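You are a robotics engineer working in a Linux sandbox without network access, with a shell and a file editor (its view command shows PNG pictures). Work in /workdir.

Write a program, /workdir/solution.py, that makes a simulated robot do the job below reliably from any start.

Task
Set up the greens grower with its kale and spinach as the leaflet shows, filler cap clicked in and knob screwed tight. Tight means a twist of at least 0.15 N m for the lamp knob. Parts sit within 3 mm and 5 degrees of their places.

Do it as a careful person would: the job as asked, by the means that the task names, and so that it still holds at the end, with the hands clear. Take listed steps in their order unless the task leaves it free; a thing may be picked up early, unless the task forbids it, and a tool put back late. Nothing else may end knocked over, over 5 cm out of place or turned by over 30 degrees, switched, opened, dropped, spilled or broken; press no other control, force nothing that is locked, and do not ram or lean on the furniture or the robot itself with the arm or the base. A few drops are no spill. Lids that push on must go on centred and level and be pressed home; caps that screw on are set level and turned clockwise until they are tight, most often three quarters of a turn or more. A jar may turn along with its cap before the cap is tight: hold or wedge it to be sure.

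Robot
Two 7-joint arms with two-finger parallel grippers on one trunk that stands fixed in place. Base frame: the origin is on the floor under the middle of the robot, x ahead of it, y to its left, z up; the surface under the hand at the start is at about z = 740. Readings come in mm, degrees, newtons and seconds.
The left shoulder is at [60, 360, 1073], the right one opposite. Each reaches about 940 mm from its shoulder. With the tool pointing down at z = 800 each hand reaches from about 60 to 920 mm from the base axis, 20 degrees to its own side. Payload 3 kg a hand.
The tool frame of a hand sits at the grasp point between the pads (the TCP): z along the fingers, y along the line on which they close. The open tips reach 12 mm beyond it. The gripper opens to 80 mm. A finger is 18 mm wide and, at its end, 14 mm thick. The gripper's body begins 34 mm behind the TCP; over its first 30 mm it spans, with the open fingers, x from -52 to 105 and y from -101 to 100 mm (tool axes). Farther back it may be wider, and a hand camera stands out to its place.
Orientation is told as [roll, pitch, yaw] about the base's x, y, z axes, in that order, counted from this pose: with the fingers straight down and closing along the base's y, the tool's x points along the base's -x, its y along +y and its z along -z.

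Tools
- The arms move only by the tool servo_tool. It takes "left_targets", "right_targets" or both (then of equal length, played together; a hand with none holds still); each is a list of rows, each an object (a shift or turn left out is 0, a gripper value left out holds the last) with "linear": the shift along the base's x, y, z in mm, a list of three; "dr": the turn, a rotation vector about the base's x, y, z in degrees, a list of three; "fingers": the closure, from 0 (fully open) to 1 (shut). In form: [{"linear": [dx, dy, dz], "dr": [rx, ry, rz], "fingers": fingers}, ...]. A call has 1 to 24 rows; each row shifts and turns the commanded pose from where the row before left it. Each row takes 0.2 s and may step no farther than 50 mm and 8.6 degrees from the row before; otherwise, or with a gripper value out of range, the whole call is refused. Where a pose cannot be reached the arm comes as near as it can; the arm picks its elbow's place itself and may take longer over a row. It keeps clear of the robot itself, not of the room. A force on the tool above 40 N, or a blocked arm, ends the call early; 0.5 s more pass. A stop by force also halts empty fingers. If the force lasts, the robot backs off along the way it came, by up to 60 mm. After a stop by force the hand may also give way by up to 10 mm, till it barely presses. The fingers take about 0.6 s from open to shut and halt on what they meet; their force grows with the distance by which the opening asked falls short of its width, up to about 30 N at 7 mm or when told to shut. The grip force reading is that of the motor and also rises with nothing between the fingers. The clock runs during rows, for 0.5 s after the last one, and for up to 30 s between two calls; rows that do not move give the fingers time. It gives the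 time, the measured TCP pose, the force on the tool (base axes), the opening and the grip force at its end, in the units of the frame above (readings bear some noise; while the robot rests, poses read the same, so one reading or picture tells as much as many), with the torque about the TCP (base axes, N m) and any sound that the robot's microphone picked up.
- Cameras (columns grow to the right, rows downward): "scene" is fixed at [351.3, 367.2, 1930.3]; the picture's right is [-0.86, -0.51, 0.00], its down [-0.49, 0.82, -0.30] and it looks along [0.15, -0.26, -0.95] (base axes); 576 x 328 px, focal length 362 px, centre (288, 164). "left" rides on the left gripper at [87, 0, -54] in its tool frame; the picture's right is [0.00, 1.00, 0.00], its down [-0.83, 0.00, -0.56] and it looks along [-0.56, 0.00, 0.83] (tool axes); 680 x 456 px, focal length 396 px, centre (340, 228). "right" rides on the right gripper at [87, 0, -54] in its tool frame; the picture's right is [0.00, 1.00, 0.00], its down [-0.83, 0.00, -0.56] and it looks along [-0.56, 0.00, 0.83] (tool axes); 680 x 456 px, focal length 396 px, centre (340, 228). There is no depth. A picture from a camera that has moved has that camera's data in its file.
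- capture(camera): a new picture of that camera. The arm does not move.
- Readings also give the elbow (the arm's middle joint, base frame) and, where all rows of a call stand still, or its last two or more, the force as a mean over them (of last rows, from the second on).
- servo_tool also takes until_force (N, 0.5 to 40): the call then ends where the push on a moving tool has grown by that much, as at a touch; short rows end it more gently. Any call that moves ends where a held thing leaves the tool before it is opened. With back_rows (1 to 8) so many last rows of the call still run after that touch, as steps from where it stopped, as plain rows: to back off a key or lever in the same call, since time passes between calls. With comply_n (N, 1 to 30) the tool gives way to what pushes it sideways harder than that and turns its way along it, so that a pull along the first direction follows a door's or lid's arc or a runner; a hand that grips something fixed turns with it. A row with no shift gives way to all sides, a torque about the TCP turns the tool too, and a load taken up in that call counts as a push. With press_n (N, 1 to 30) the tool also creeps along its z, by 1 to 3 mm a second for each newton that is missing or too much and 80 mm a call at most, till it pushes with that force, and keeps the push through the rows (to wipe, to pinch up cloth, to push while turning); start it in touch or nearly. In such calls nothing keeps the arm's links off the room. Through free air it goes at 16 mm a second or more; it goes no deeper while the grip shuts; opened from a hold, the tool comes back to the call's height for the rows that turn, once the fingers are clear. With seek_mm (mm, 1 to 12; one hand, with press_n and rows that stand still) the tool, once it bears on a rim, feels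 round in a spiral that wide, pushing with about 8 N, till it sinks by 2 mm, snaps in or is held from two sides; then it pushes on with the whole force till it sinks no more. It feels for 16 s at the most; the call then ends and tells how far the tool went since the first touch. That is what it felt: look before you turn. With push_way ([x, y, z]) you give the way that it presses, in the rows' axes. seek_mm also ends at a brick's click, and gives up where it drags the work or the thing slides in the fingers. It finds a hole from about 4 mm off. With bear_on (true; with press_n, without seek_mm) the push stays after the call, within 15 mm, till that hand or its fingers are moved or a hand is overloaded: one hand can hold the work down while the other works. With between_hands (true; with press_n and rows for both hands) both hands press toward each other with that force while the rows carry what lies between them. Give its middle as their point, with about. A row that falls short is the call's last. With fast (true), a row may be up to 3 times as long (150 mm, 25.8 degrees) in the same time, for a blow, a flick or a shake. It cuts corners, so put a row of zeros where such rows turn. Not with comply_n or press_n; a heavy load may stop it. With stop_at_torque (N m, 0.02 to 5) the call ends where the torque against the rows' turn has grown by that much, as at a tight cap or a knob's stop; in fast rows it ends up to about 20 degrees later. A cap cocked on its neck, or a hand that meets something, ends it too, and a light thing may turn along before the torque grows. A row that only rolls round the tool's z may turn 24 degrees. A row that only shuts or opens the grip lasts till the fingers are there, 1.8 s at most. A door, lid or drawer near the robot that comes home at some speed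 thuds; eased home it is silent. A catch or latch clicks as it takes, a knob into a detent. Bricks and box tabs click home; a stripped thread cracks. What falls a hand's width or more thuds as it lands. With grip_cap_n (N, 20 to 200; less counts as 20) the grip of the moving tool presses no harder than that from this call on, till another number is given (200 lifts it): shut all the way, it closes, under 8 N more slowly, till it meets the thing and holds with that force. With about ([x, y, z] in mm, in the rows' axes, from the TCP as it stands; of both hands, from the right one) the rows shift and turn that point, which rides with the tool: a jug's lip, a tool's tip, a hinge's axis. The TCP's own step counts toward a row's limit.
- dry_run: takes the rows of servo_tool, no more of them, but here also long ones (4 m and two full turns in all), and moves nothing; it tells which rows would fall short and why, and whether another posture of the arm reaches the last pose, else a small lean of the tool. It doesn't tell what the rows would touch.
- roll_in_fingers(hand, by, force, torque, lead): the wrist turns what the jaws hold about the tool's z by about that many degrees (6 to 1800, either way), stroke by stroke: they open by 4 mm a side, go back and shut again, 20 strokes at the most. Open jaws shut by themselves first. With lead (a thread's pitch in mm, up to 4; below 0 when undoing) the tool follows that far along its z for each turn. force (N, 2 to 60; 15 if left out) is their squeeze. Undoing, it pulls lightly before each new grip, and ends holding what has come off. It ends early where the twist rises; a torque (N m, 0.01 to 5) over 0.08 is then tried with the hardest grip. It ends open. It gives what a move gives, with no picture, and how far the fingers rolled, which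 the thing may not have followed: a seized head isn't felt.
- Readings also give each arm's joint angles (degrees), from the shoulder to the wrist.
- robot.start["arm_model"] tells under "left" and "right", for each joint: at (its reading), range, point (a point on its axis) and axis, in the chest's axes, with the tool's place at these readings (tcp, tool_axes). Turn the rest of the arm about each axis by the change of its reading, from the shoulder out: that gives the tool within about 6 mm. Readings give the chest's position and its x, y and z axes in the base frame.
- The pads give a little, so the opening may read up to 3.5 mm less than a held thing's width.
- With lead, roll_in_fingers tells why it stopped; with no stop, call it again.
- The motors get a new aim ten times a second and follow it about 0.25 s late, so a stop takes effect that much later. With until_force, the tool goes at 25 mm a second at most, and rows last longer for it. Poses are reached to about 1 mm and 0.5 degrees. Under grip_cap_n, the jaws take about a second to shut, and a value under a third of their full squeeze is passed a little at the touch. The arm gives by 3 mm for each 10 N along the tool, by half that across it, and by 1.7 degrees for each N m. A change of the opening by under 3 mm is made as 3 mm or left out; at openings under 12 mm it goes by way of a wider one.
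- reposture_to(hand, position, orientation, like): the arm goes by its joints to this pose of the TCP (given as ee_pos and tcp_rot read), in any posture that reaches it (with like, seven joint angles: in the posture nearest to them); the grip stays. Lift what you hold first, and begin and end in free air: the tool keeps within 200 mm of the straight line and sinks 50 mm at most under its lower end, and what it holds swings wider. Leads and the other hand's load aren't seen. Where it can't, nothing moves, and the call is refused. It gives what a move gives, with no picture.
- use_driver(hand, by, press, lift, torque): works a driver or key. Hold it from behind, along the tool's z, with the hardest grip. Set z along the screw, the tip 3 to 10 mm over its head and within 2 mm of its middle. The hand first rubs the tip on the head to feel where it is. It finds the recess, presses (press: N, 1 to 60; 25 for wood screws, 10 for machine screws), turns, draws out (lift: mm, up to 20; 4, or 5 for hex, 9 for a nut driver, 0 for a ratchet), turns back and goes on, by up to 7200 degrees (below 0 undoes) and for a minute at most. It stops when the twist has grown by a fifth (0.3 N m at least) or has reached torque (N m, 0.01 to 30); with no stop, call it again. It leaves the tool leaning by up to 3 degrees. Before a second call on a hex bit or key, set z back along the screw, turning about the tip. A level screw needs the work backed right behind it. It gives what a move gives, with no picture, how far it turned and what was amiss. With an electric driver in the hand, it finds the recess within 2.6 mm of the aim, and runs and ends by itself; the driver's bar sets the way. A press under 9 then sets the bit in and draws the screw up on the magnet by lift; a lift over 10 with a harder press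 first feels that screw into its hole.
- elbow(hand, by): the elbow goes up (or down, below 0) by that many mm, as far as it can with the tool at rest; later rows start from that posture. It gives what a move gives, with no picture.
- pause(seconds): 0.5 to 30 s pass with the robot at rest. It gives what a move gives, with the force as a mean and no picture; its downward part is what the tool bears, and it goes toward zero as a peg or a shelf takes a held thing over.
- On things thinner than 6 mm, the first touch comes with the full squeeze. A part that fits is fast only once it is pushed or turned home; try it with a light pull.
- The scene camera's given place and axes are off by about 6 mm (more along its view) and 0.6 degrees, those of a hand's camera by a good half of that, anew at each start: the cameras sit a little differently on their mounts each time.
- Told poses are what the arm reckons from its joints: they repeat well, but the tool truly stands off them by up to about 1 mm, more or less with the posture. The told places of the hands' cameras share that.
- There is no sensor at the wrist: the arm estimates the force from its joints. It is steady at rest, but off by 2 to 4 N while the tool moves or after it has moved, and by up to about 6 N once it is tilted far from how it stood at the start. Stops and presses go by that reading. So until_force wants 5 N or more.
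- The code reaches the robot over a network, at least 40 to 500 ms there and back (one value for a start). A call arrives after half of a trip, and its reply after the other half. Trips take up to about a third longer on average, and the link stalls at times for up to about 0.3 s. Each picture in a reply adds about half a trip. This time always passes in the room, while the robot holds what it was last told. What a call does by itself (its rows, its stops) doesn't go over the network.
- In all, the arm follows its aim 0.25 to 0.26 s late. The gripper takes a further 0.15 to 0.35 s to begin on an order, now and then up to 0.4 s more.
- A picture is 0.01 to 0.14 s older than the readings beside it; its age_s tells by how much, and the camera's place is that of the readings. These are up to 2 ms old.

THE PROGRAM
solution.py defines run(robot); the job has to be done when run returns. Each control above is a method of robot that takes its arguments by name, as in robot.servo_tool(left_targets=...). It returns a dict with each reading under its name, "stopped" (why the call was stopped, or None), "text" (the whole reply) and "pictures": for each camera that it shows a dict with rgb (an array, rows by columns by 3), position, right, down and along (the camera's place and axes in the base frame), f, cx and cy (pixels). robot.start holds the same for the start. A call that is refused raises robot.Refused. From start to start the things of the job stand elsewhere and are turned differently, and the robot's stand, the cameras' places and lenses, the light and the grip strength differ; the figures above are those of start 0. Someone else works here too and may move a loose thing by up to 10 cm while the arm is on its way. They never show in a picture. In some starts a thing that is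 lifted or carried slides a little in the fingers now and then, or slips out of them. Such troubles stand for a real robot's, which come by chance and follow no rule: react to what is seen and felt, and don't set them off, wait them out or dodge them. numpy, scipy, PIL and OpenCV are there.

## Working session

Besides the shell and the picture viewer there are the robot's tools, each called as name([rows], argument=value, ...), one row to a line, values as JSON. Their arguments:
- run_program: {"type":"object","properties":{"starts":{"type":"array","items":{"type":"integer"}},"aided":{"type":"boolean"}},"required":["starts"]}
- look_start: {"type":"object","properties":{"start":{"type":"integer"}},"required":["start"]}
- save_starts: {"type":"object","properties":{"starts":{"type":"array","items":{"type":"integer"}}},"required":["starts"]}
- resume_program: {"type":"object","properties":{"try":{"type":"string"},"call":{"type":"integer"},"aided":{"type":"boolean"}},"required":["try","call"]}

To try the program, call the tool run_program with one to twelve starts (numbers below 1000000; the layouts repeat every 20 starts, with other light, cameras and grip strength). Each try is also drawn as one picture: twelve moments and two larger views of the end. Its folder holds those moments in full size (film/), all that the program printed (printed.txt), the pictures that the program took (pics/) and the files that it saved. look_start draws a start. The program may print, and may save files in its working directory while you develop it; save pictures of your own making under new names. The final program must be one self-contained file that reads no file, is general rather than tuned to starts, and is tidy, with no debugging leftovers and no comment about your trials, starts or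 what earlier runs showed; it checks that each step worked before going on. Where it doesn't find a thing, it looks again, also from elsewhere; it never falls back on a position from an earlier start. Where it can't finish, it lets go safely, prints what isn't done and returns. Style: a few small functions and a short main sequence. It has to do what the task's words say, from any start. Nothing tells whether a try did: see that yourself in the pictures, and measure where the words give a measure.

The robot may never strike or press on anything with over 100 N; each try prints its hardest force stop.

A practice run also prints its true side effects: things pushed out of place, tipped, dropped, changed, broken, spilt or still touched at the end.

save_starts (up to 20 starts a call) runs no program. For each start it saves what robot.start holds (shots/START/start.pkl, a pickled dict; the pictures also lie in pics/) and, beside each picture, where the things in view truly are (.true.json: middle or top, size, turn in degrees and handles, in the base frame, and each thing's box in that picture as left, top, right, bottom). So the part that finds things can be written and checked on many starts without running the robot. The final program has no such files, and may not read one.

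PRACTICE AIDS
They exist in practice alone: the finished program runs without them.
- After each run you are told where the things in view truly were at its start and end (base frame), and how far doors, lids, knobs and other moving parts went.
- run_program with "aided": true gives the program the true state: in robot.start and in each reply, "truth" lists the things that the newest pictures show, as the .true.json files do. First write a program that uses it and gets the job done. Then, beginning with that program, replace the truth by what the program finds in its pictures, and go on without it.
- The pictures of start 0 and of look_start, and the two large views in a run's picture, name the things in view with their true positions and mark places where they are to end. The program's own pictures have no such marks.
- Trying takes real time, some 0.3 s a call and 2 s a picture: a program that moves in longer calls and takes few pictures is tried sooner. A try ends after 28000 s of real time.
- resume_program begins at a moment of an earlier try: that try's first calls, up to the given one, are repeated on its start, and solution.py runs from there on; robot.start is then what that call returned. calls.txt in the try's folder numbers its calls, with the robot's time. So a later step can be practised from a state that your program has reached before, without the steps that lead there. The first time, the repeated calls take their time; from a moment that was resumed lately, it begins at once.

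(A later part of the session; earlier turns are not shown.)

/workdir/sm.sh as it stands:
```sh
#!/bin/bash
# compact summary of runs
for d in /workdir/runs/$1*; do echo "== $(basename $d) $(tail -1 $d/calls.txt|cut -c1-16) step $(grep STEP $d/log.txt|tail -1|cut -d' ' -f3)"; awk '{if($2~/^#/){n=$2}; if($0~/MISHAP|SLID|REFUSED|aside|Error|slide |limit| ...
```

```bash
cd /workdir && cat src/6_survey.py; cat dev.py; cat dv.py; cat b7.py
```

```text
# ---------------------------------------------------------------- looking over the table

KIT = {"left": Counter({DECK: 1, POST: 1, LAMP: 1}),
       "right": Counter({PUMP: 1, BASKET: 4, PLUG: 4, DOME: 4, GAUGE: 1, CAP: 1, KNOB: 1})}
ZONE = {"left": ((280, -220), (940, 760), 0), "right": ((240, -620), (980, 320), 0)}
WHOLE_TABLE = ((170, -620), (980, 800), 0)
LEDGES = (14, 62, 76, 92, 114, 201, 216)     # heights at which a part may come to lie on the grower
# Rounds of sights: the point looked at, the camera's distance, and the tool's yaw and pitch.
SIGHTS = {
    "left": [[(640, 400, 450, 0, 10), (640, 100, 440, 0, 15), (400, 120, 420, 0, 22),
              (640, 200, 440, -90, 8), (640, 350, 440, 80, 8)],
             [(600, 560, 400, 20, 10), (560, 450, 400, -70, 10), (700, 520, 380, 70, 15), (520, 250, 420, 0, 0),
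              (380, 450, 420, 100, 10), (380, 400, 420, -120, 10)]],
    "right": [[(500, -210, 430, 0, 15), (720, -210, 400, 0, 22), (600, -100, 430, -90, 8),
               (600, -290, 430, 90, 8), (740, -240, 380, -60, 0), (740, -200, 380, 60, 0)],
              [(560, 20, 400, 30, 10), (700, -440, 380, -20, 10), (480, -400, 400, 60, 5),
               (760, -20, 380, 0, 0), (400, -100, 400, -60, 5), (450, 150, 400, 40, 10),
               (340, -200, 420, 120, 10)]]}


def view_from(hand, goal):
    """A list with the view from that tool pose; it is empty if the arm doesn't get there."""
    try:
        hand.travel(goal)
    except Mishap:
        return []
    if hand.gap < 70:
        hand.open(80)
    return [hand.look()]


def views_of(hand, sights):
    goals = [hand.eyeing([x, y, TABLE + 30], *rest) for x, y, *rest in sights]
    return [view for goal, cost in zip(goals, hand.postures(goals)[1]) if cost < np.inf
            for view in view_from(hand, goal)]


def views_around(hand, point, count=3, distance=290, pitch=0, hindrance=lambda goal: 0):
    """So many views of the point from different sides, as far as they are within reach."""
    yaws, leans = grid_in((0, 0), (345, 30), 15).T
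    goals, views = [hand.eyeing(point, distance, yaw, pitch - lean) for yaw, lean in zip(yaws, leans)], []
    cost = hand.postures(goals)[1] + [hindrance(goal) for goal in goals] + 8 * leans
    while len(views) < count and cost.min() < np.inf:
        best = cost.argmin()
        taken = view_from(hand, goals[best])
        cost[np.cos(np.radians(yaws - yaws[best])) > (0.3 if taken else 0.9)] = np.inf
        views += taken
    return views


def watch(hand, point):
    """Two views by the other hand's camera of what this hand holds over the point."""
    body = [(hand.pose, solid) for solid in HAND_BODY + fingers(hand.gap)]
    arm = np.linspace(hand.pose[:3, 3], apply(hand.pose, [0, 0, -400]), 5)

    def hindrance(goal):
        room = length(arm - apply(goal, [0, 0, -120])).min()
        if room < 170 or hidden(point, apply(goal, LENS), body, 10)[0]:
            return np.inf
        return 5 * max(0, 330 - room) + length(goal[:3, 3] - hand.other.shoulder) / 10

    views = views_around(hand.other, point, 2, 400, -8, hindrance)
    for view in views:
        view.screens += body
    hand.other.park()
    return views


def borne_out(thing, views, others):
    """Whether the views agree that the thing is where it is thought to be."""
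    showing = [view for view in views if view.shows(thing.middle)]
    if len(showing) < 2:
        return True
    seen, others = Thing(thing.shape, thing.pose), [t for t in others if t is not thing]
    fit([seen], showing, (1.5, 1.5, 0.5, 0.5, 0.5, 2), others, reaches=(5, 3, 2))
    return merit(seen, showing, others) > 0.25


def inspect(hand, thing):
    """Looks from close by for a thing that may lie any way up, and adds it to the scene if it is there."""
    scene = hand.scene

    def hindrance(goal):
        return 200 * hidden(thing.middle, apply(goal, LENS), bodies_of(scene.things))[0]

    views = views_around(hand, thing.middle, pitch=8, hindrance=hindrance)
    if len(views) < 3:
        views += views_around(hand.other, thing.middle, pitch=8, hindrance=hindrance)
    zones = [zone_around(thing.middle, 20 + thing.shape.size / 2, max(0, thing.bottom - MAT))]
    found = find_fallen(scene, {thing.shape: 1}, views, zones, (3, 5 if thing.shape.size > 150 else 20), scene.least)
    scene.loose += found
    note("inspect", brief(thing), [brief(t, views) for t in found])


def missing(hand):
    return KIT[hand.side] - Counter(t.shape for t in hand.scene.things)


def take_stock(hand, views, rounds_done):
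    """Looks for this hand's missing parts, wherever they may have fallen, in more and more views."""
    scene = hand.scene
    rounds = [(eye, sights) for eye in (hand, hand.other) for sights in SIGHTS[eye.side]]
    ledges = [zone_around(scene.base.middle, 170, rise) for rise in LEDGES
              if TABLE + rise < max(t.top for t in scene.grower) + 5]
    for eye, sights in [(hand, [])] + rounds[rounds_done:]:
        if not missing(hand):
            scene.least = 0.36
            return
        views = views + (views_of(eye, sights) if sights else [])
        scene.chart(views)
        wanted = {shape: count + 1 for shape, count in missing(hand).items()}
        found = find_fallen(scene, wanted, views, [scene.on_table(WHOLE_TABLE)] + ledges, (6, 3), scene.least - 0.06)
        note("stock", [brief(t, views) for t in found])
        for thing in found:
            if thing.shape in missing(hand):
                inspect(hand, thing)
    scene.least = max(0.2, scene.least - 0.05)


def add_parts(hand, views):
    """Adds those of this hand's parts that the views show laid out."""
    scene = hand.scene
    for least in (0.62, 0.35):
        scene.chart(views)
        found = find(missing(hand), scene.past_leaflet(views), scene.on_table(ZONE[hand.side]), scene.things, least)
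        note("parts", [brief(t, views) for t in found])
        scene.loose += found
    scene.chart(views)


def calibrate(things, views):
    """Corrects the camera by the tank on the table and the deck on its mat."""
    for thing in things:
        thing.pose = levelled(thing.pose, TABLE if thing.shape is TANK else MAT + 12)
    fit(things, views, (8, 8, 0.1, 0.1, 0.1, 5), things, reaches=(14, 10, 8, 6, 4, 3, 2, 2), calibrate=True)


def survey_left(hand):
    """Finds the tank and the large parts, and corrects the left camera by them."""
    scene, views = hand.scene, []
    for sights in SIGHTS["left"]:
        views += views_of(hand, sights)
        for _ in range(2):
            found = find({TANK: 1, DECK: 1}, views, ZONE["left"])
            calibrate(found, views)
        if len(found) == 2:
            break
    else:
        raise Mishap("the tank and the deck are not both in sight")
    tank, deck = sorted(found, key=lambda t: t.shape is DECK)
    views += views_around(hand, tank.middle)
    calibrate(found, views)
    scene.grower, scene.loose = [tank], [deck]
    add_parts(hand, views)
    note("left mount", hand.mount.round(2), tank.pose[:3, 3].round(1), round(heading(tank.pose[:3, 0])), tank.support)
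    return views


def survey_right(hand):
    """Corrects the right camera by the tank, and finds the small parts."""
    scene = hand.scene
    views = views_around(hand, scene.base.middle) + views_of(hand, SIGHTS["right"][0])
    calibrate([scene.base], views)
    if scene.base.support < 0.6:
        hand.mount[:] = 0
        calibrate([scene.base], find_grower(hand) + views)
    add_parts(hand, views)
    note("right mount", hand.mount.round(2), scene.base.pose[:3, 3].round(1), scene.base.support)
    return views


def see_grower(scene, views, doubt, load=None):
    """Measures the grower where it is thought to be; False if the views show that it isn't there."""
    base = scene.base
    seen = Thing(base.shape, levelled(base.pose, TABLE if base.shape is TANK else TABLE + 75))
    others = [t for t in scene.things if t.shape is not TANK and t is not base] + ([load] if load else [])
    fit([seen], views, (doubt, doubt, 0.5, 0.1, 0.1, doubt / 2), others, reaches=(12, 8, 5, 3, 2))
    moved = length(seen.middle - base.middle)
    if seen.support > 0.5:
        scene.shift_grower(seen.pose @ inv(base.pose))
    return seen.support > 0.5 or seen.edges < 25 or seen.support > 0.35 and moved < 1.5


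def see_fitted(scene, thing, views, load=None):
    """Measures a part of the grower within the play that it has there; tells whether it is there."""
    play = {POST: (1, 1, 0.4, 0.6, 0.6, 0.1), LAMP: (2, 2, 0.6, 1, 1, 2)}
    seen = Thing(thing.shape, thing.pose)
    others = [t for t in scene.things if t is not thing] + ([load] if load else [])
    fit([seen], views, play.get(thing.shape, (1, 1, 0.4, 0.05, 0.05, 0.5)), others, reaches=(10, 7, 5, 3, 2))
    if seen.support > 0.5:
        thing.pose = seen.pose
    return seen.support > 0.5


def find_grower(hand):
    """Looks at the grower from two sides, and searches for it if it has been moved; returns the views."""
    scene, base = hand.scene, hand.scene.base
    views = views_around(hand, base.middle, 2, 300)
    for distance, pitch in ((420, 10), (460, 0)):
        if see_grower(scene, views, 4):
            break
        views += views_around(hand, base.middle, 3, distance, pitch)
        for found in find({base.shape: 1}, views, zone_around(base.middle, 240, base.bottom - TABLE)):
            if found.support > 0.5:
                scene.shift_grower(levelled(found.pose, base.pose[2, 3]) @ inv(base.pose))
    return views


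# ======== development hooks
import pickle as _pk, traceback as _tb, time as _time
_LOG=open('log.txt','w');_N=[0];_VIEWS=[];_T=[0];_PIC=[0]
def note(*a): print('%.0f'%_T[0],*a,file=_LOG,flush=True)
def brief(t,views=None): return (t.shape.name[:3], *t.middle.round().astype(int).tolist(), round(tilt(t.pose)), round(float(merit(t, views) if views else t.support), 2), *([round(float(t.greenness), 2)] if t.shape is PLUG else []))
_DROP=0;_rng=np.random.default_rng()
class _Proxy:
    def __init__(s,r): s.r=r;s.start=r.start;s.Refused=r.Refused
    def __getattr__(s,n):
        def f(**k):
            _N[0]+=1
            try: rep=getattr(s.r,n)(**k)
            except s.r.Refused as e: _REF[0]+=1;note('   #%d REFUSED'%_N[0],n,e,*[np.round(k[a]).tolist() for a in('position','orientation','like') if a in k]);raise
            _T[0]=rep.get('time_s',_T[0])
            if n=='dry_run': return rep
            if n=='capture':
                _PIC[0]=rep['pictures'][k['camera']];note('   #%d capture'%_N[0],k['camera']);return rep
            h=k.get('hand') or k.get('camera') or ('left' if 'left_targets' in k else 'right')
            rows=k.get(h+'_targets');d={a:b for a,b in k.items() if a not in(h+'_targets','hand','like','position','orientation','push_way')}
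            if rows: d['n']=len(rows);d['d']=np.sum([r.get('linear',[0,0,0]) for r in rows],0).round(1).tolist()
            if rows and 'fingers' in rows[0]: d['f']=round(rows[0]['fingers'],2)
            extra=[l for l in rep['text'].split('\n') if l.strip() and not l.startswith(('left_','right_','time_s','chest','left joints','right joints'))]
            note('   #%d'%_N[0],n[:5],h[0],d,rep[h+'_ee_pos'],rep[h+'_tcp_rot'],'F',rep[h+'_wrist_force'],'g',rep[h+'_finger_gap'],rep[h+'_finger_force'],('STOP '+str(rep['stopped']).split('; the commanded')[0].replace('the force on the tool changed by as much as was asked','force').replace('stopped in ','')) if rep['stopped'] else '',' / '.join(l for l in extra if not l.startswith('stopped in'))[:500] if n!='capture' else '')
            return rep
        return f
_look=Hand.look
def _look2(self):
    v=_look(self);v.n=_N[0];v.side=self.side;v.gap=self.gap;v.tool=self.pose
    _VIEWS.append(dict(n=v.n,side=v.side,pic={k:x for k,x in _PIC[0].items() if k!='rgb'},tool=v.tool,gap=v.gap,mount=self.mount.copy(),fits=[]));return v
Hand.look=_look2
_fit=fit
def fit(things,views,doubt,others=(),*a,**k):
    before=[t.pose.copy() for t in things];_fit(things,views,doubt,others,*a,**k)
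    if len(views)<=2 and _DEPTH[0]==0 and things:
        A=k.get('axes',np.eye(3))
        for t,b in zip(things,before):
            note('  fit',t.shape.name,[v.n for v in views],'d',((t.middle-apply(b,t.shape.middle))@A).round(2),(turn_between(b,t.pose)@A).round(1),'sup %.2f'%t.support)
            for v in views:
                for r in _VIEWS:
                    if r['n']==v.n: r['fits'].append(dict(name=t.shape.name,before=b,after=t.pose.copy(),doubt=doubt,axes=A,others=[(o.shape.name,o.pose.copy()) for o in others if o is not t]))
_DEPTH=[0]
def _quiet(f):
    def g(*a,**k):
        _DEPTH[0]+=1
        try: return f(*a,**k)
        finally: _DEPTH[0]-=1
    return g
find,find_fallen,right_way_round,borne_out=map(_quiet,(find,find_fallen,right_way_round,borne_out))
_SH={s.name:s for s in (TANK,DECK,LAMP,POST,PUMP,BASKET,PLUG,DOME,GAUGE,CAP,KNOB)}
import io as _io,zlib as _z,base64 as _b
def _dump(h):
    def t(x): return x and (x.shape.name,x.pose,x.support,x.greenness,STEPS.index(x.seat) if x.seat else None)
    sc=h[0].scene
    return dict(loose=[t(x) for x in sc.loose],grower=[t(x) for x in sc.grower],maps={k:v for k,v in sc.__dict__.items() if k not in('loose','grower')},
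        hands={x.side:{k:(v if k!='reply' else {a:b for a,b in v.items() if a!='pictures'}) for k,v in x.__dict__.items() if k not in('robot','scene','load','other')} for x in h})
_install=install;_SAVED=set()
def install(hand,seat):
    k=STEPS.index(seat)
    if k>=_UPTO: raise KeyError('upto')
    if k not in _SAVED:
        _SAVED.add(k);d=_dump((hand,hand.other));d['k']=k;d['n']=_N[0]
        note('STEP',k,seat.name,'after call',_N[0]-_REF[0])
        open('state%02d.z'%k,'wb').write(_z.compress(_pk.dumps(d)))
    return _install(hand,seat)
_recover=recover
def recover(hand,seat):
    if not(hand.load or hand.other.load):
        d=_dump((hand,hand.other));d['k']=STEPS.index(seat);d['n']=_N[0];d['troubled']=1
        note('RECOVER',_N[0],'after call',_N[0]-_REF[0]);open('state%02d.z'%_N[0],'wb').write(_z.compress(_pk.dumps(d)))
    return _recover(hand,seat)
def _load(robot,d):
    _N[0]=d['n'];sc=Scene();sc.__dict__.update(d['maps'])
    sc.loose,sc.grower=([Thing(_SH[x[0]],*x[1:3],0,x[3],STEPS[x[4]] if len(x)>4 and x[4] is not None else None) for x in d[k]] for k in('loose','grower'));H=[]
    for t,s in zip(sc.grower[1:],STEPS): t.seat=t.seat or s
    for side in('left','right'):
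        h=Hand.__new__(Hand);h.__dict__.update(d['hands'][side]);h.robot=robot;h.scene=sc;h.load=None;h.__dict__.setdefault('refused',[]);h.__dict__.setdefault('rigs',[]);h.__dict__.setdefault('woods',[]);h.pose=h.read_pose();H.append(h)
    H[0].other,H[1].other=H[1],H[0];return H
def _resume(robot):
    d=_pk.loads(_z.decompress(_b.b64decode(_STATE)));H=_load(robot,d)
    try:
        if _EXP: _EXP(*H)
        if d.get('troubled'):
            s=STEPS[d['k']];recover(H[s.shape not in KIT['left']],s)
        assemble(*H)
    except Mishap as m: print('stopped',m)
    withdraw(H[1]);withdraw(H[0])
_swing=Hand.swing;_DROPPED=Counter()
def _swing2(self,goal):
    if self.load and _DROP and _rng.random()<_DROP/(1+3*_DROPPED[self.load.shape]):
        _DROPPED[self.load.shape]+=1;way=(goal-self.aim)[:3,3]*_rng.uniform(0,1);way[2]=0
        n=int(length(way)/45)+4;rows=[{'linear':(way/n).tolist()} for _ in range(n)];rows[-4]['fingers']=1-(self.width+7)/80
        note('INJECT',self.load.shape.name);self.servo(rows);self.servo([{'fingers':1.}]);self.aim=self.pose
    _swing(self,goal)
Hand.swing=_swing2
_EXP=None;_REF=[0]
_run=run;_STATE=None;_UPTO=99
def run(robot):
    try: (_resume if _STATE else _run)(_Proxy(robot))
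    except Exception as e: note(_tb.format_exc());print('EXC',repr(e)[:150])
    finally:
        _pk.dump(_VIEWS,open('views.pkl','wb'))
import glob as _g,time
note=print
for _f in sorted(_g.glob('/workdir/src/[1-9]*.py')): exec(compile(open(_f).read(),_f,'exec'))
from util import *
def brief(t,views=None): return (t.shape.name[:3], *t.middle.round().astype(int).tolist(), round(tilt(t.pose)), round(float(merit(t, views) if views else t.support), 2))
DOWN=np.diag([-1.,1,-1,1])
def mkviews(s,cam,P=None,run=None,gap=80):
    run=run or rundir(s,6 if s<32 else 7)
    try: st=pickle.load(open(f'/workdir/runs/{run}/start.pkl','rb'))
    except: st=load(s)
    mount=np.zeros(6);woods=[]
    T=pose(*st[cam+'_ee_pos'],*st[cam+'_tcp_rot'])@DOWN
    rel=inv(View(st['pictures'][cam],mount,[],T,80).told)@T
    out=[]
    for p in P or survey(s,cam):
        out.append(View(p,mount,woods,camera_pose(p)@rel,gap))
    return out
NAMES={'grower tank':TANK,'water pump':PUMP,'planting deck':DECK,'net basket':BASKET,'kale plug':PLUG,'spinach plug':PLUG,'clear dome':DOME,'water gauge':GAUGE,'lamp hood':LAMP,'filler cap':CAP}
def draw(view,things,k=2,others=()):
    im=cv2.resize(view.rgb.astype(np.uint8),None,fx=k,fy=k,interpolation=cv2.INTER_CUBIC)
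    for t in things:
        X,n,tn=visible_edges(t,view,others)
        if not len(X): continue
        uv=view.project(X);d=edge_offsets(view,uv,n,tn,2)
        for u,e in zip(uv,d): cv2.circle(im,tuple(np.round(((u+.5)*k-.5)*4).astype(int)),4,(0,255,0) if abs(e)<1.2 else (255,0,0),-1,cv2.LINE_AA,2)
    return im
SHAPES={s.name:s for s in (TANK,DECK,LAMP,POST,PUMP,BASKET,PLUG,DOME,GAUGE,CAP,KNOB)}
def recs(run):
    run=glob.glob(f'/workdir/runs/{run}*')[0] if not run.startswith('/') else run
    R={r['n']:r for r in pickle.load(open(run+'/views.pkl','rb'))}
    files=[f for f in sorted(glob.glob(run+'/pics/*.png'),key=lambda f:int(os.path.basename(f).split('_')[0])) if not os.path.basename(f).startswith('000_') and 'scene' not in f]
    for r,f in zip(list(R.values())[::-1],files[::-1]): r['file']=f
    return R
_WOODS={}
def view_of(r,mount=None):
    p=dict(r['pic']);p['rgb']=np.array(Image.open(r['file']).convert('RGB'))
    v=View(p,r['mount'].copy() if mount is None else mount,_WOODS.setdefault((os.path.dirname(r['file']),r['side']),[]),r['tool'],r['gap']);v.n=r['n'];return v
def show(run,ns,k=1.5,cols=2,which='after',crop=None,name='a'):
    R=recs(run);ims=[]
    for n in ns:
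        r=R[n];v=view_of(r)
        im=cv2.resize(v.rgb.astype(np.uint8),None,fx=k,fy=k,interpolation=cv2.INTER_CUBIC)
        for f in r['fits']:
            t=Thing(SHAPES[f['name']],f[which]);X,nn,tn=visible_edges(t,v,[Thing(SHAPES[a],b) for a,b in f['others']])
            if not len(X): continue
            uv=v.project(X);d=edge_offsets(v,uv,nn,tn,2)
            for u,e in zip(uv,d): cv2.circle(im,tuple(np.round(((u+.5)*k-.5)*4).astype(int)),4,(0,255,0) if abs(e)<1.2 else (255,0,0),-1,cv2.LINE_AA,2)
        if crop: im=im[int(crop[1]*k):int(crop[3]*k),int(crop[0]*k):int(crop[2]*k)]
        ims.append(im)
    sheet(name,ims,cols,1,ns)
def measure(make,p0,poses,viewsets,doubt,pdoubt=1.,others=None,reaches=(5,3,2,2),W=30):
    """Fits shape parameters; poses[i] is seen in viewsets[i]."""
    p=np.array(p0,float);poses=[T.copy() for T in poses];n=len(poses);m=len(p)
    dd=np.r_[np.tile(doubt,n),np.broadcast_to(pdoubt,m)].astype(float);drift=np.zeros(len(dd))
    for reach in reaches:
        sh=make(*p);alt=[make(*(p+.05*np.eye(m)[j])) for j in range(m)];O=[];S=[]
        for i,(T,V) in enumerate(zip(poses,viewsets)):
            for v in V:
                oth=others[i] if others else ()
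                t=Thing(sh,T);off,bt,bc=edge_equations(t,v,oth,reach)
                if not len(off): continue
                X,N,_=visible_edges(t,v,oth);uv=v.project(X);rows=np.zeros((len(off),len(dd)));rows[:,6*i:6*i+6]=bt
                for j,a in enumerate(alt):
                    X2,N2,_=visible_edges(Thing(a,T),v,oth)
                    if not len(X2): continue
                    u2=v.project(X2);k=(length(uv[:,None]-u2[None])+20*length(N[:,None]-N2[None])).argmin(1)
                    g=((u2[k]-uv)*N).sum(1)/.05;g[(length(u2[k]-uv)>2)|(abs(g)>12)]=0;rows[:,6*n+j]=g
                O.append(off);S.append(rows)
        O=np.concatenate(O);S=np.vstack(S);good=~np.isnan(O);O=O[good];S=S[good];step=np.zeros(len(dd))
        for _ in range(6):
            Wt=.2*S.T/(1+((O-S@step)/(reach/3))**2);step=np.linalg.solve(Wt@S+np.diag(dd**-2),Wt@O-drift/dd**2)
        drift+=step;p+=step[6*n:]
        for i in range(n):
            c=Thing(sh,poses[i]).middle;poses[i]=shifted(motion(step[6*i:6*i+6])@shifted(poses[i],-c),c)
    print('params',p.round(2),'med res %.2f'%np.median(abs(O-S@step)),len(O));return p,poses
def state(run,k):
    import zlib
    d=pickle.loads(zlib.decompress(open(glob.glob(f'/workdir/runs/{run}*')[0]+'/state%02d.z'%k,'rb').read()));sc=Scene();sc.__dict__.update(d['maps'])
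    sc.loose,sc.grower=([Thing(SHAPES[x[0]],*x[1:3],0,x[3]) for x in d[q]] for q in('loose','grower'));H=[]
    for side in('left','right'):
        h=Hand.__new__(Hand);h.__dict__.update(d['hands'][side]);h.scene=sc;h.load=None;h.__dict__.setdefault('refused',[]);h.__dict__.setdefault('rigs',[]);h.__dict__.setdefault('woods',[]);h.pose=h.read_pose();H.append(h)
    H[0].other,H[1].other=H[1],H[0]
    return sc,*H
from dv import *
sc,L,R=state('019_start68',0);p=next(t for t in sc.loose if t.shape is PUMP);print(brief(p),heading(p.pose[:3,0]),[brief(t) for t in sc.loose if length(t.middle-p.middle)<130])
for h in (R,L):
  st,gr=ways_to_hold(p,False)
  for g,a in gr:
    P=[T@g for T in st];print(h.side,a,h.costs(P,54,[p]).round(),h.postures(P)[1].round(),h.postures([shifted(T,UP*max(60,h.cruising_height(T)-T[2,3])) for T in P])[1].round(),[T[:3,2].round(1) for T in P])
```

```bash
cd /workdir && cat src/1_geometry.py src/2_parts.py
```

```text
"""Assembles the greens grower as its leaflet shows.

Poses are 4x4 matrices; lengths are in mm and angles in degrees.
"""
import copy
import functools
import itertools
import re
from collections import Counter
from dataclasses import dataclass, field

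import cv2
import numpy as np
from scipy.spatial import ConvexHull
from scipy.spatial.transform import Rotation

TABLE, MAT = 740.0, 748.0
UP = np.array([0.0, 0.0, 1.0])
DOWN = np.diag([-1.0, 1.0, -1.0, 1.0])     # the tool with its fingers straight down


class Mishap(Exception):
    """A step did not work out."""


class Refusal(Mishap):
    """The robot turned a call down."""


# ---------------------------------------------------------------- poses

def pose(x=0.0, y=0.0, z=0.0, roll=0.0, pitch=0.0, yaw=0.0):
    T = np.eye(4)
    T[:3, :3] = Rotation.from_euler("xyz", [roll, pitch, yaw], degrees=True).as_matrix()
    T[:3, 3] = x, y, z
    return T


def motion(step):
    """The pose of a shift and a rotation vector, six numbers in all."""
    T = np.eye(4)
    T[:3, :3] = Rotation.from_rotvec(step[3:], degrees=True).as_matrix()
    T[:3, 3] = step[:3]
    return T


def inv(T):
    return np.linalg.inv(T)


def apply(T, points):
    return np.asarray(points, float) @ T[:3, :3].T + T[:3, 3]


def shifted(T, shift):
    T = T.copy()
    T[:3, 3] += shift
    return T


def levelled(T, z=None):
    return pose(*T[:2, 3], z or T[2, 3], yaw=heading(T[:3, 0]))


def turn_between(A, B):
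    """The rotation vector, in base axes, that takes A to B."""
    return Rotation.from_matrix(B[:3, :3] @ A[:3, :3].T).as_rotvec(degrees=True)


def length(v):
    return np.linalg.norm(v, axis=-1)


def heading(v):
    return np.degrees(np.arctan2(v[1], v[0]))


def tilt_of(v):
    return np.degrees(np.arctan2(length(v[:2]), v[2]))


def tilt(T):
    return tilt_of(T[:3, 2])


# ---------------------------------------------------------------- shapes

class Solid:
    """A convex body."""

    def __init__(self, corners):
        self.corners = np.array(corners, float)
        self.middle = (self.corners.min(0) + self.corners.max(0)) / 2
        self.planes = np.unique(ConvexHull(self.corners).equations.round(5), axis=0)

    def distance(self, points):
        """How far points lie outside (at least); below zero inside."""
        return (points @ self.planes[:, :3].T + self.planes[:, 3]).max(-1)

    def cuts(self, eye, points, grow, beyond=1.0):
        """Which lines of sight pass through the body, if it is grown by so much."""
        gap = -(self.planes[:, :3] @ eye + self.planes[:, 3] - grow)
        rate = (points - eye) @ self.planes[:, :3].T
        at = gap / np.where(abs(rate) < 1e-9, 1e-9, rate)
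        enter = np.where(rate < 0, at, 0).max(1)
        return enter < np.minimum(np.where(rate >= 0, at, np.inf).min(1), beyond)

    def top(self, T, places):
        """The height of the posed body over these places on the table; 0 beside it."""
        planes = self.planes @ inv(T)
        rate = np.where(abs(planes[:, 2]) < 1e-6, 1e-6, planes[:, 2])
        at = -(places @ planes[:, :2].T + planes[:, 3]) / rate
        high = at[..., rate > 0].min(-1)
        return np.where(high >= at[..., rate < 0].max(-1), high, 0)

    def skin(self, step):
        """The corners, and points about that far apart on the surface."""
        points = grid_in(self.corners.min(0), self.corners.max(0), step)
        gaps = points @ self.planes[:, :3].T + self.planes[:, 3]
        depth = gaps.max(1, keepdims=True)
        points -= depth * self.planes[gaps.argmax(1), :3]
        return np.vstack([self.corners, points[(depth[:, 0] > -step) & (self.distance(points) < 0.01)]])


def box(xs, ys, zs):
    return Solid(list(itertools.product(xs, ys, zs)))


def circle(r, z, x=0.0, y=0.0, sides=36):
    a = np.arange(sides) * 2 * np.pi / sides
    return np.c_[x + r * np.cos(a), y + r * np.sin(a), np.full(sides, z)]


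def oblong(width, depth, z, x=0.0, y=0.0):
    return np.array([[x + a * width / 2, y + b * depth / 2, z]
                     for a, b in ((-1, -1), (1, -1), (1, 1), (-1, 1))])


def lathe(*profile):
    return Solid(np.vstack([circle(r, z) for r, z in profile]))


def grid_in(low, high, step):
    axes = [np.arange(a + (b - a) % step / 2, b + 1e-6, step) for a, b in zip(low, high)]
    return np.stack(np.meshgrid(*axes, indexing="ij"), -1).reshape(-1, len(axes))


BRIGHT, DARK, ANY = np.array([[0.5, 0.5, 0.7], [-0.58, -0.58, -0.58], [0, 0, 0]])


@dataclass(eq=False)
class Shape:
    """What a kind of part looks like, in its own frame, with z up as it is to stand."""
    name: str
    colour: str
    solids: list
    tones: list = ()                             # how the first solids' outlines stand out in RGB
    marks: list = field(default_factory=list)    # (level loop, tone of its inside)
    turns: int = 0                               # its symmetry about z; 0 if it is round
    leans: tuple = (0,)                          # the tilts at which it is laid out
    props: float = 0                             # how high above its mat it is laid out
    rough: float = 0.4                           # how far it may differ from its solids
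    bulk: list = None                            # the bodies that show its colour

    def __post_init__(self):
        self.bulk = self.bulk or self.solids
        self.corners = np.vstack([s.corners for s in self.solids])
        low, high = self.corners.min(0), self.corners.max(0)
        self.middle, self.size = (low + high) / 2, length(high - low)
        self.skin = np.vstack([s.skin(5) for s in self.solids] + [self.solids[0].corners.mean(0)])
        self.probes = np.vstack([0.8 * s.skin(self.size / 15) + 0.2 * s.corners.mean(0) for s in self.bulk])

    def distance(self, points):
        return np.min([s.distance(points) for s in self.solids], axis=0)


def ring(outer, inner, z):
    """A flat ring as a chain of small bodies."""
    rims = np.stack([circle(r, z + dz, sides=12) for r in (outer + .5, inner) for dz in (-3, 3)], 1)
    return [Solid(np.vstack([a, b])) for a, b in zip(rims, np.roll(rims, 1, 0))]


BASKET_HOLES = [(x, 18) for x in (-90, -30, 30, 90)]
GAUGE_HOLE, FILLER_HOLE = (-80, -33), (80, -33)
HOLES = [(17.1, xy) for xy in BASKET_HOLES] + [(5.4, GAUGE_HOLE), (12.7, FILLER_HOLE)]
PUMP_FRAME, SOCKET = (0, -25), (0, 78)

TANK = Shape(
    "tank", "white", turns=1,
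    solids=[box((-130, 130), (-60, 60), (0, 7)), box((-16, 16), (60, 94), (0, 62))]
    + [box((-130, 130), (56 * s, 60 * s), (0, 70)) for s in (-1, 1)]
    + [box((126 * s, 130 * s), (-60, 60), (0, 70)) for s in (-1, 1)],
    bulk=[box((-130, 130), (-60, 60), (50, 70)), box((-16, 16), (60, 94), (50, 62))],
    marks=[(oblong(260, 120, 70), BRIGHT), (oblong(252, 112, 70), -BRIGHT),
           (oblong(16.8, 16.8, 62, *SOCKET), DARK), (oblong(32, 32, 62, *SOCKET), BRIGHT)])
DECK = Shape(
    "deck", "green", turns=1, tones=[(-0.6, 0.75, -0.25)],
    solids=[box((-130, 130), (-60, 60), (-5, 0)), box((-125, 125), (-55, 55), (-12, -5)),
            box((-25, 25), (-40, -28), (0, 22))],
    bulk=[box((-130, 130), (-60, 60), (-5, 0))],
    marks=[(oblong(260, 120, 0), (-0.55, 0.83, 0))] + [(circle(r, 0, *xy), ANY) for r, xy in HOLES])
LAMP = Shape(
    "lamp", "white", turns=1, tones=[ANY] * 3,
    solids=[box((-15, 15), (-15, 15), (0, 24)), box((-12, 12), (-36, -15), (0, 12)),
            box((-110, 110), (-90, -36), (1, 11))],
    marks=[(oblong(11.9, 11.9, 24), DARK)])
POST = Shape(
    "post", "white", turns=4, leans=(90,), props=7, tones=[ANY] * 3,
    solids=[box((-8, 8), (-8, 8), (0, 170)), box((-5.5, 5.5), (-5.5, 5.5), (170, 193)),
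            lathe((3, 193), (3, 205))])
NOZZLE = lathe((4.2, 34), (4.2, 46))
PUMP = Shape(
    "pump", "blue", turns=2, tones=[(-0.8, -0.6, 0.1), DARK], bulk=[box((-22, 22), (-17, 17), (0, 34))],
    marks=[(circle(4.2, 46), DARK)],
    solids=[Solid([(a * x, b * y, z) for a in (-1, 1) for b in (-1, 1) for x, y, z in (
        (21.5, 14.8, 2), (19.7, 16.6, 2), (19.7, 14.8, 0), (21.5, 14.8, 32), (19.7, 16.6, 32), (19.7, 14.8, 34))]),
        NOZZLE])
BASKET = Shape(
    "basket", "dark", leans=(0, 78), tones=[DARK] * 3,
    solids=[lathe((12, 0), (13.1, 2), (16.4, 40)), lathe((21.8, 40), (21.8, 43)), lathe((17.8, 43), (17.8, 52))])
LEAVES = lathe((9, 54), (13, 60), (11, 65))
PLUG = Shape(
    "plug", "peat", leans=(0, 86), tones=[DARK], bulk=[lathe((9.3, 0), (12.2, 44))],
    solids=[lathe((9.3, 0), (12.6, 50)), LEAVES])
DOME = Shape(
    "dome", "ring", tones=[ANY], solids=[lathe((21.9, 0), (21.9, 29.8), (19, 36.1))],
    bulk=ring(22, 18.85, 3), marks=[(circle(22, 3), BRIGHT), (circle(18.85, 3), -BRIGHT)])
GAUGE = Shape(
    "gauge", "red", leans=(0, 86), tones=[(0.4, -0.7, -0.6), (0.1, -0.3, 0.95)], bulk=[lathe((9, 56), (9, 72))],
    solids=[lathe((8.3, 56), (8.8, 56.5), (8.8, 71.5), (8.3, 72)), lathe((3.5, 0), (5, 3), (5, 56))],
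    marks=[(circle(5, z + 0.7 * side), side * BRIGHT) for z in (17.4, 29.4, 41.4) for side in (-1, 1)])
CAP = Shape(
    "filler cap", "yellow", tones=[(0.5, 0.3, -0.8)] * 2,
    solids=[lathe((16.9, 7.3), (16.9, 18.8), (16, 19.7)), lathe((10, 0), (11.8, 7.3))])
KNOB = Shape("knob", "dark", tones=[DARK], solids=[lathe((14.5, 0), (14.5, 19.5))], rough=0.8)
# The cap's plug and the knob's hole, seen from below: they tell one end from the other.
UNDERSIDES = {shape: Shape("underside", shape.colour, [lathe((r, -1), (r, 0))], marks=[(circle(r, 0), tone)])
              for shape, r, tone in ((CAP, 11, ANY), (KNOB, 3.3, DARK))}


@dataclass(eq=False)
class Thing:
    shape: Shape
    pose: np.ndarray
    support: float = 0.0     # the share of its edges that the pictures bore out
    edges: int = 0           # how many points of its edges were in view
    greenness: float = 0.0   # of a plug's leaves: above zero for spinach, below for kale
    seat: object = None      # where it is fitted

    @property
    def middle(self):
        return apply(self.pose, self.shape.middle)

    @property
    def bottom(self):
        return apply(self.pose, self.shape.corners)[:, 2].min()

    @property
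    def top(self):
        return apply(self.pose, self.shape.corners)[:, 2].max()

    @property
    def lying(self):
        return tilt(self.pose) > 45


def bodies_of(things):
    return [(thing.pose, solid) for thing in things for solid in thing.shape.solids]
```

```bash
cd /workdir && ls runs | tail -14; ./sm.sh 022 150 20
```

```text
019_start69
020_start66
021_start70
021_start86
021_start88
021_start89
022_start108
022_start71
022_start72
022_start73
022_start74
022_start75
022_start76
022_start77
== 022_start108 650 1322.8 s rep step 18
#17 slide [173. 108. -0.] [ 0. 0. 10.] [40. 58. 58.]
#56 aside right pump 0 to 0 True [468. -14.]
#79 inspect ('pum', 468, -14, 766, 0, 0.0) [('pum', 467, -15, 763, 0, 0.6)]
#79 aside right pump 0 to 0 True [468. -14.]
#102 inspect ('pum', 468, -14, 763, 0, 0.0) [('pum', 468, -14, 763, 0, 0.68)]
#102 aside right pump 0 to 0 True [468. -14.]
#125 inspect ('pum', 468, -14, 763, 0, 0.0) [('pum', 468, -14, 763, 0, 0.69)]
#125 aside right pump 0 to 0 True [468. -14.]
#148 inspect ('pum', 468, -14, 763, 0, 0.0) [('pum', 468, -13, 763, 0, 0.76)]
#224 SLID? basket 3 0 0.74
#281 SLID? plug 12 -8 0.6
#286 aside right plug 86 to 86 True [444. -40.]
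#309 inspect ('plu', 444, -40, 751, 86, 0.0, -0.13) [('plu', 442, -41, 751, 86, 0.96, -0.07)]
#411 SLID? dome 3 0 0.81
#449 SLID? dome 3 0 0.77
#513 #513 REFUSED reposture_to it found no way there; nothing moved [321.0, 62.0, 1005.0] [0.0, -23.0, 0.0] [62.0, -7.0, 1.0, 141.0, -32.0, 40.0, 86.0
#514 #514 REFUSED reposture_to it found no way there; nothing moved [404.0, 149.0, 1058.0] [0.0, -8.0, -30.0] [58.0, 12.0, -0.0, 105.0, -9.0, 63.0, 92
#515 #515 REFUSED reposture_to it found no way there; nothing moved [352.0, -56.0, 1005.0] [0.0, -23.0, 30.0] [44.0, -24.0, 2.0, 162.0, -16.0, 21.0, 3
#524 #524 REFUSED reposture_to it found no way there; nothing moved [256.0, 140.0, 1053.0] [0.0, -23.0, -15.0] [75.0, -0.0, 0.0, 123.0, -27.0, 60.0, 1
#525 #525 REFUSED reposture_to it found no way there; nothing moved [386.0, 15.0, 1058.0] [-0.0, -8.0, 15.0] [50.0, -11.0, 0.0, 135.0, -6.0, 50.0, 39.
== 022_start71 511 984.5 s repo step 18
#17 slide [35. 61. -0.] [ -0. -0. -10.] [40. 58. 58.]
#71 #71 REFUSED reposture_to it found no way there; nothing moved [358.0, 106.0, 957.0] [0.0, -23.0, 15.0] [41.0, -20.0, 2.0, 161.0, -38.0, 32.0, 90.0
#75 depth after seek pump [-0.38 -1.39 -0.34]
#165 MISHAP the basket is not where it was
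#183 inspect ('bas', 420, -43, 767, 23, 0.71) [('bas', 421, -40, 767, 10, 0.74)]
#194 SLID? basket 3 0 0.5
#194 SLID? basket 0 -8 0.8
#372 aside right filler cap 0 to 0 False [444. -14.]
#396 inspect ('fil', 444, -14, 750, 0, 0.0) [('fil', 444, -14, 750, 0, 0.64)]
#400 MISHAP the filler cap is not where it was
#418 inspect ('fil', 480, -98, 758, 0, 0.25) [('fil', 482, -100, 750, 0, 0.68)]
#459 #459 REFUSED reposture_to it found no way there; nothing moved [376.0, 166.0, 1058.0] [0.0, -8.0, -30.0] [61.0, 12.0, -0.0, 105.0, -9.0, 63.0, 95
#460 #460 REFUSED reposture_to it found no way there; nothing moved [292.0, 79.0, 1004.0] [0.0, -23.0, 0.0] [66.0, -7.0, 1.0, 140.0, -32.0, 42.0, 90.0
== 022_start72 581 1100.2 s rep step 18
#17 slide [ 10. -70. 0.] [0. 0. 0.] [ 0. -58. 58.]
#237 #237 REFUSED reposture_to it found no way there; nothing moved [535.0, 54.0, 986.0] [-1.0, 86.0, -91.0] [24.0, 21.0, 2.0, 124.0, 109.0, 72.0, 33.
#239 #239 REFUSED reposture_to it found no way there; nothing moved [535.0, 54.0, 986.0] [-1.0, 86.0, -91.0] [24.0, 21.0, 2.0, 124.0, 109.0, 72.0, 33.
#241 #241 REFUSED reposture_to it found no way there; nothing moved [535.0, 54.0, 986.0] [-1.0, 86.0, -91.0] [24.0, 21.0, 2.0, 124.0, 109.0, 72.0, 33.
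#243 #243 REFUSED reposture_to it found no way there; nothing moved [535.0, 54.0, 986.0] [-1.0, 86.0, -91.0] [24.0, 21.0, 2.0, 124.0, 109.0, 72.0, 33.
#243 MISHAP the robot refused: it found no way there; nothing moved
#244 #244 REFUSED reposture_to it found no way there; nothing moved [804.0, -130.0, 934.0] [0.0, 1.0, 178.0] [17.0, 52.0, -0.0, 59.0, -0.0, 68.0, -161
#272 #272 REFUSED reposture_to it found no way there; nothing moved [531.0, 49.0, 984.0] [1.0, 85.0, -109.0] [31.0, 15.0, 1.0, 132.0, 134.0, 60.0, 23.
#274 #274 REFUSED reposture_to it found no way there; nothing moved [531.0, 49.0, 984.0] [1.0, 85.0, -109.0] [31.0, 15.0, 1.0, 132.0, 134.0, 60.0, 23.
#276 #276 REFUSED reposture_to it found no way there; nothing moved [531.0, 49.0, 984.0] [1.0, 85.0, -109.0] [31.0, 15.0, 1.0, 132.0, 134.0, 60.0, 23.
#278 #278 REFUSED reposture_to it found no way there; nothing moved [531.0, 49.0, 984.0] [1.0, 85.0, -109.0] [31.0, 15.0, 1.0, 132.0, 134.0, 60.0, 23.
#278 MISHAP the robot refused: it found no way there; nothing moved
#305 #305 REFUSED reposture_to it found no way there; nothing moved [539.0, 52.0, 984.0] [4.0, 85.0, -66.0] [19.0, 29.0, 3.0, 111.0, 88.0, 84.0, 40.0]
#307 #307 REFUSED reposture_to it found no way there; nothing moved [539.0, 52.0, 984.0] [4.0, 85.0, -66.0] [19.0, 29.0, 3.0, 111.0, 88.0, 84.0, 40.0]
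#309 #309 REFUSED reposture_to it found no way there; nothing moved [539.0, 52.0, 984.0] [4.0, 85.0, -66.0] [19.0, 29.0, 3.0, 111.0, 88.0, 84.0, 40.0]
#311 #311 REFUSED reposture_to it found no way there; nothing moved [539.0, 52.0, 984.0] [4.0, 85.0, -66.0] [19.0, 29.0, 3.0, 111.0, 88.0, 84.0, 40.0]
#311 MISHAP the robot refused: it found no way there; nothing moved
#312 #312 REFUSED reposture_to it found no way there; nothing moved [804.0, -132.0, 934.0] [0.0, 0.0, 176.0] [17.0, 53.0, -0.0, 58.0, -0.0, 69.0, -159
#330 aside right plug 85 to 90 False [352. 118.]
#352 inspect ('plu', 352, 118, 753, 90, 0.0, 0.53) [('plu', 351, 117, 751, 85, 0.99, 0.34)]
== 022_start73 449 905.7 s repo step 18
#205 SLID? plug 3 0 0.57
#205 SLID? plug 7 0 0.57
#401 aside right knob 0 to 0 False [344. 122.]
#426 inspect ('kno', 344, 122, 750, 0, 0.0) [('kno', 344, 121, 750, 0, 0.79)]
== 022_start74 447 819.0 s repo step 18
#62 MISHAP the deck is not where it was
#80 inspect ('dec', 672, 331, 757, 0, 0.06) [('dec', 673, 330, 765, 0, 0.62)]
#193 SLID? plug 0 -8 0.62
#231 SLID? plug 3 0 0.68
== 022_start75 491 948.5 s repo step 18
#17 slide [ 4. 130. -0.] [-0. 0. 10.] [ 0. -58. 58.]
#50 aside right pump 0 to 0 True [402. -4.]
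#73 inspect ('pum', 402, -4, 763, 0, 0.0) [('pum', 403, -3, 763, 0, 0.83)]
#206 SLID? plug 3 0 0.7
#377 SLID? filler cap 0 -8 0.47
#383 #383 REFUSED reposture_to it found no way there; nothing moved [362.0, 139.0, 1017.0] [0.0, -23.0, 15.0] [39.0, -33.0, 3.0, 163.0, -28.0, 40.0, 7
#384 #384 REFUSED reposture_to it found no way there; nothing moved [423.0, 33.0, 1017.0] [0.0, -23.0, 45.0] [48.0, -5.0, 0.0, 134.0, -28.0, 56.0, 110
#391 depth after seek filler cap [-1.6 0.47 3.52]
#452 MISHAP the knob is not where it was
#470 inspect ('kno', 776, -169, 757, 1, 1.0) [('kno', 775, -169, 758, 0, 0.92)]
== 022_start76 552 1078.2 s rep step 18
#17 slide [ 16. -139. -0.] [-0. -0. 20.] [ 0. -58. 58.]
#56 inspect ('bas', 378, -97, 773, 25, 0.78) [('bas', 375, -90, 766, 0, 0.94)]
#60 MISHAP the pump is not where it was
#78 inspect ('pum', 707, 32, 771, 0, 0.76) [('pum', 707, 32, 771, 0, 0.74)]
#265 #265 REFUSED reposture_to it found no way there; nothing moved [499.0, 109.0, 986.0] [-3.0, 86.0, -74.0] [27.0, 27.0, 3.0, 114.0, 95.0, 79.0, 39.
#267 #267 REFUSED reposture_to it found no way there; nothing moved [499.0, 109.0, 986.0] [-3.0, 86.0, -74.0] [27.0, 27.0, 3.0, 114.0, 95.0, 79.0, 39.
#269 #269 REFUSED reposture_to it found no way there; nothing moved [499.0, 109.0, 986.0] [-3.0, 86.0, -74.0] [27.0, 27.0, 3.0, 114.0, 95.0, 79.0, 39.
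#271 #271 REFUSED reposture_to it found no way there; nothing moved [499.0, 109.0, 986.0] [-3.0, 86.0, -74.0] [27.0, 27.0, 3.0, 114.0, 95.0, 79.0, 39.
#271 MISHAP the robot refused: it found no way there; nothing moved
#298 #298 REFUSED reposture_to it found no way there; nothing moved [497.0, 104.0, 984.0] [-0.0, 85.0, -91.0] [32.0, 20.0, 2.0, 125.0, 116.0, 67.0, 31
#300 #300 REFUSED reposture_to it found no way there; nothing moved [497.0, 104.0, 984.0] [-0.0, 85.0, -91.0] [32.0, 20.0, 2.0, 125.0, 116.0, 67.0, 31
#302 #302 REFUSED reposture_to it found no way there; nothing moved [497.0, 104.0, 984.0] [-0.0, 85.0, -91.0] [32.0, 20.0, 2.0, 125.0, 116.0, 67.0, 31
#304 #304 REFUSED reposture_to it found no way there; nothing moved [497.0, 104.0, 984.0] [-0.0, 85.0, -91.0] [32.0, 20.0, 2.0, 125.0, 116.0, 67.0, 31
#304 MISHAP the robot refused: it found no way there; nothing moved
#321 aside right plug 85 to 90 False [350. -2.]
#343 inspect ('plu', 350, -2, 753, 90, 0.0, 0.46) [('plu', 351, -2, 751, 85, 0.95, 0.34)]
#355 #355 REFUSED reposture_to it found no way there; nothing moved [346.0, 30.0, 1083.0] [0.0, -8.0, 30.0] [51.0, -20.0, 0.0, 139.0, -9.0, 61.0, 86.0
== 022_start77 638 1544.3 s rep step 18
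#17 slide [61. 69. -0.] [0. 0. 0.] [40. 58. 58.]
#21 MISHAP the tank is not where it was
#33 slide [148. 38. -0.] [0. 0. 0.] [128. 0. 58.]
#66 aside right pump 0 to 0 True [376. 102.]
#89 inspect ('pum', 376, 102, 763, 0, 0.0) [('pum', 375, 102, 763, 0, 0.78)]
#98 MISHAP the pump slipped out
#116 inspect ('pum', 376, 101, 763, 0, 0.84) [('pum', 376, 101, 763, 0, 0.76)]
#142 depth after seek pump [-1.34 4.37 1.75]
#268 SLID? plug 7 0 0.65
#458 MISHAP there is no way to take the post
#474 inspect ('pos', 505, 459, 754, 90, 0.95) [('pos', 505, 440, 763, 90, 0.79)]
#478 MISHAP there is no way to take the post
#494 inspect ('pos', 505, 459, 755, 90, 0.95) [('pos', 505, 440, 762, 90, 0.82)]
#507 MISHAP a pose is out of reach
#528 MISHAP there is no way to take the post
#544 inspect ('pos', 504, 458, 755, 90, 0.92) [('pos', 504, 439, 763, 90, 0.83)]
#548 MISHAP there is no way to take the post
#564 inspect ('pos', 504, 458, 756, 90, 0.96) [('pos', 504, 439, 763, 90, 0.82)]
```

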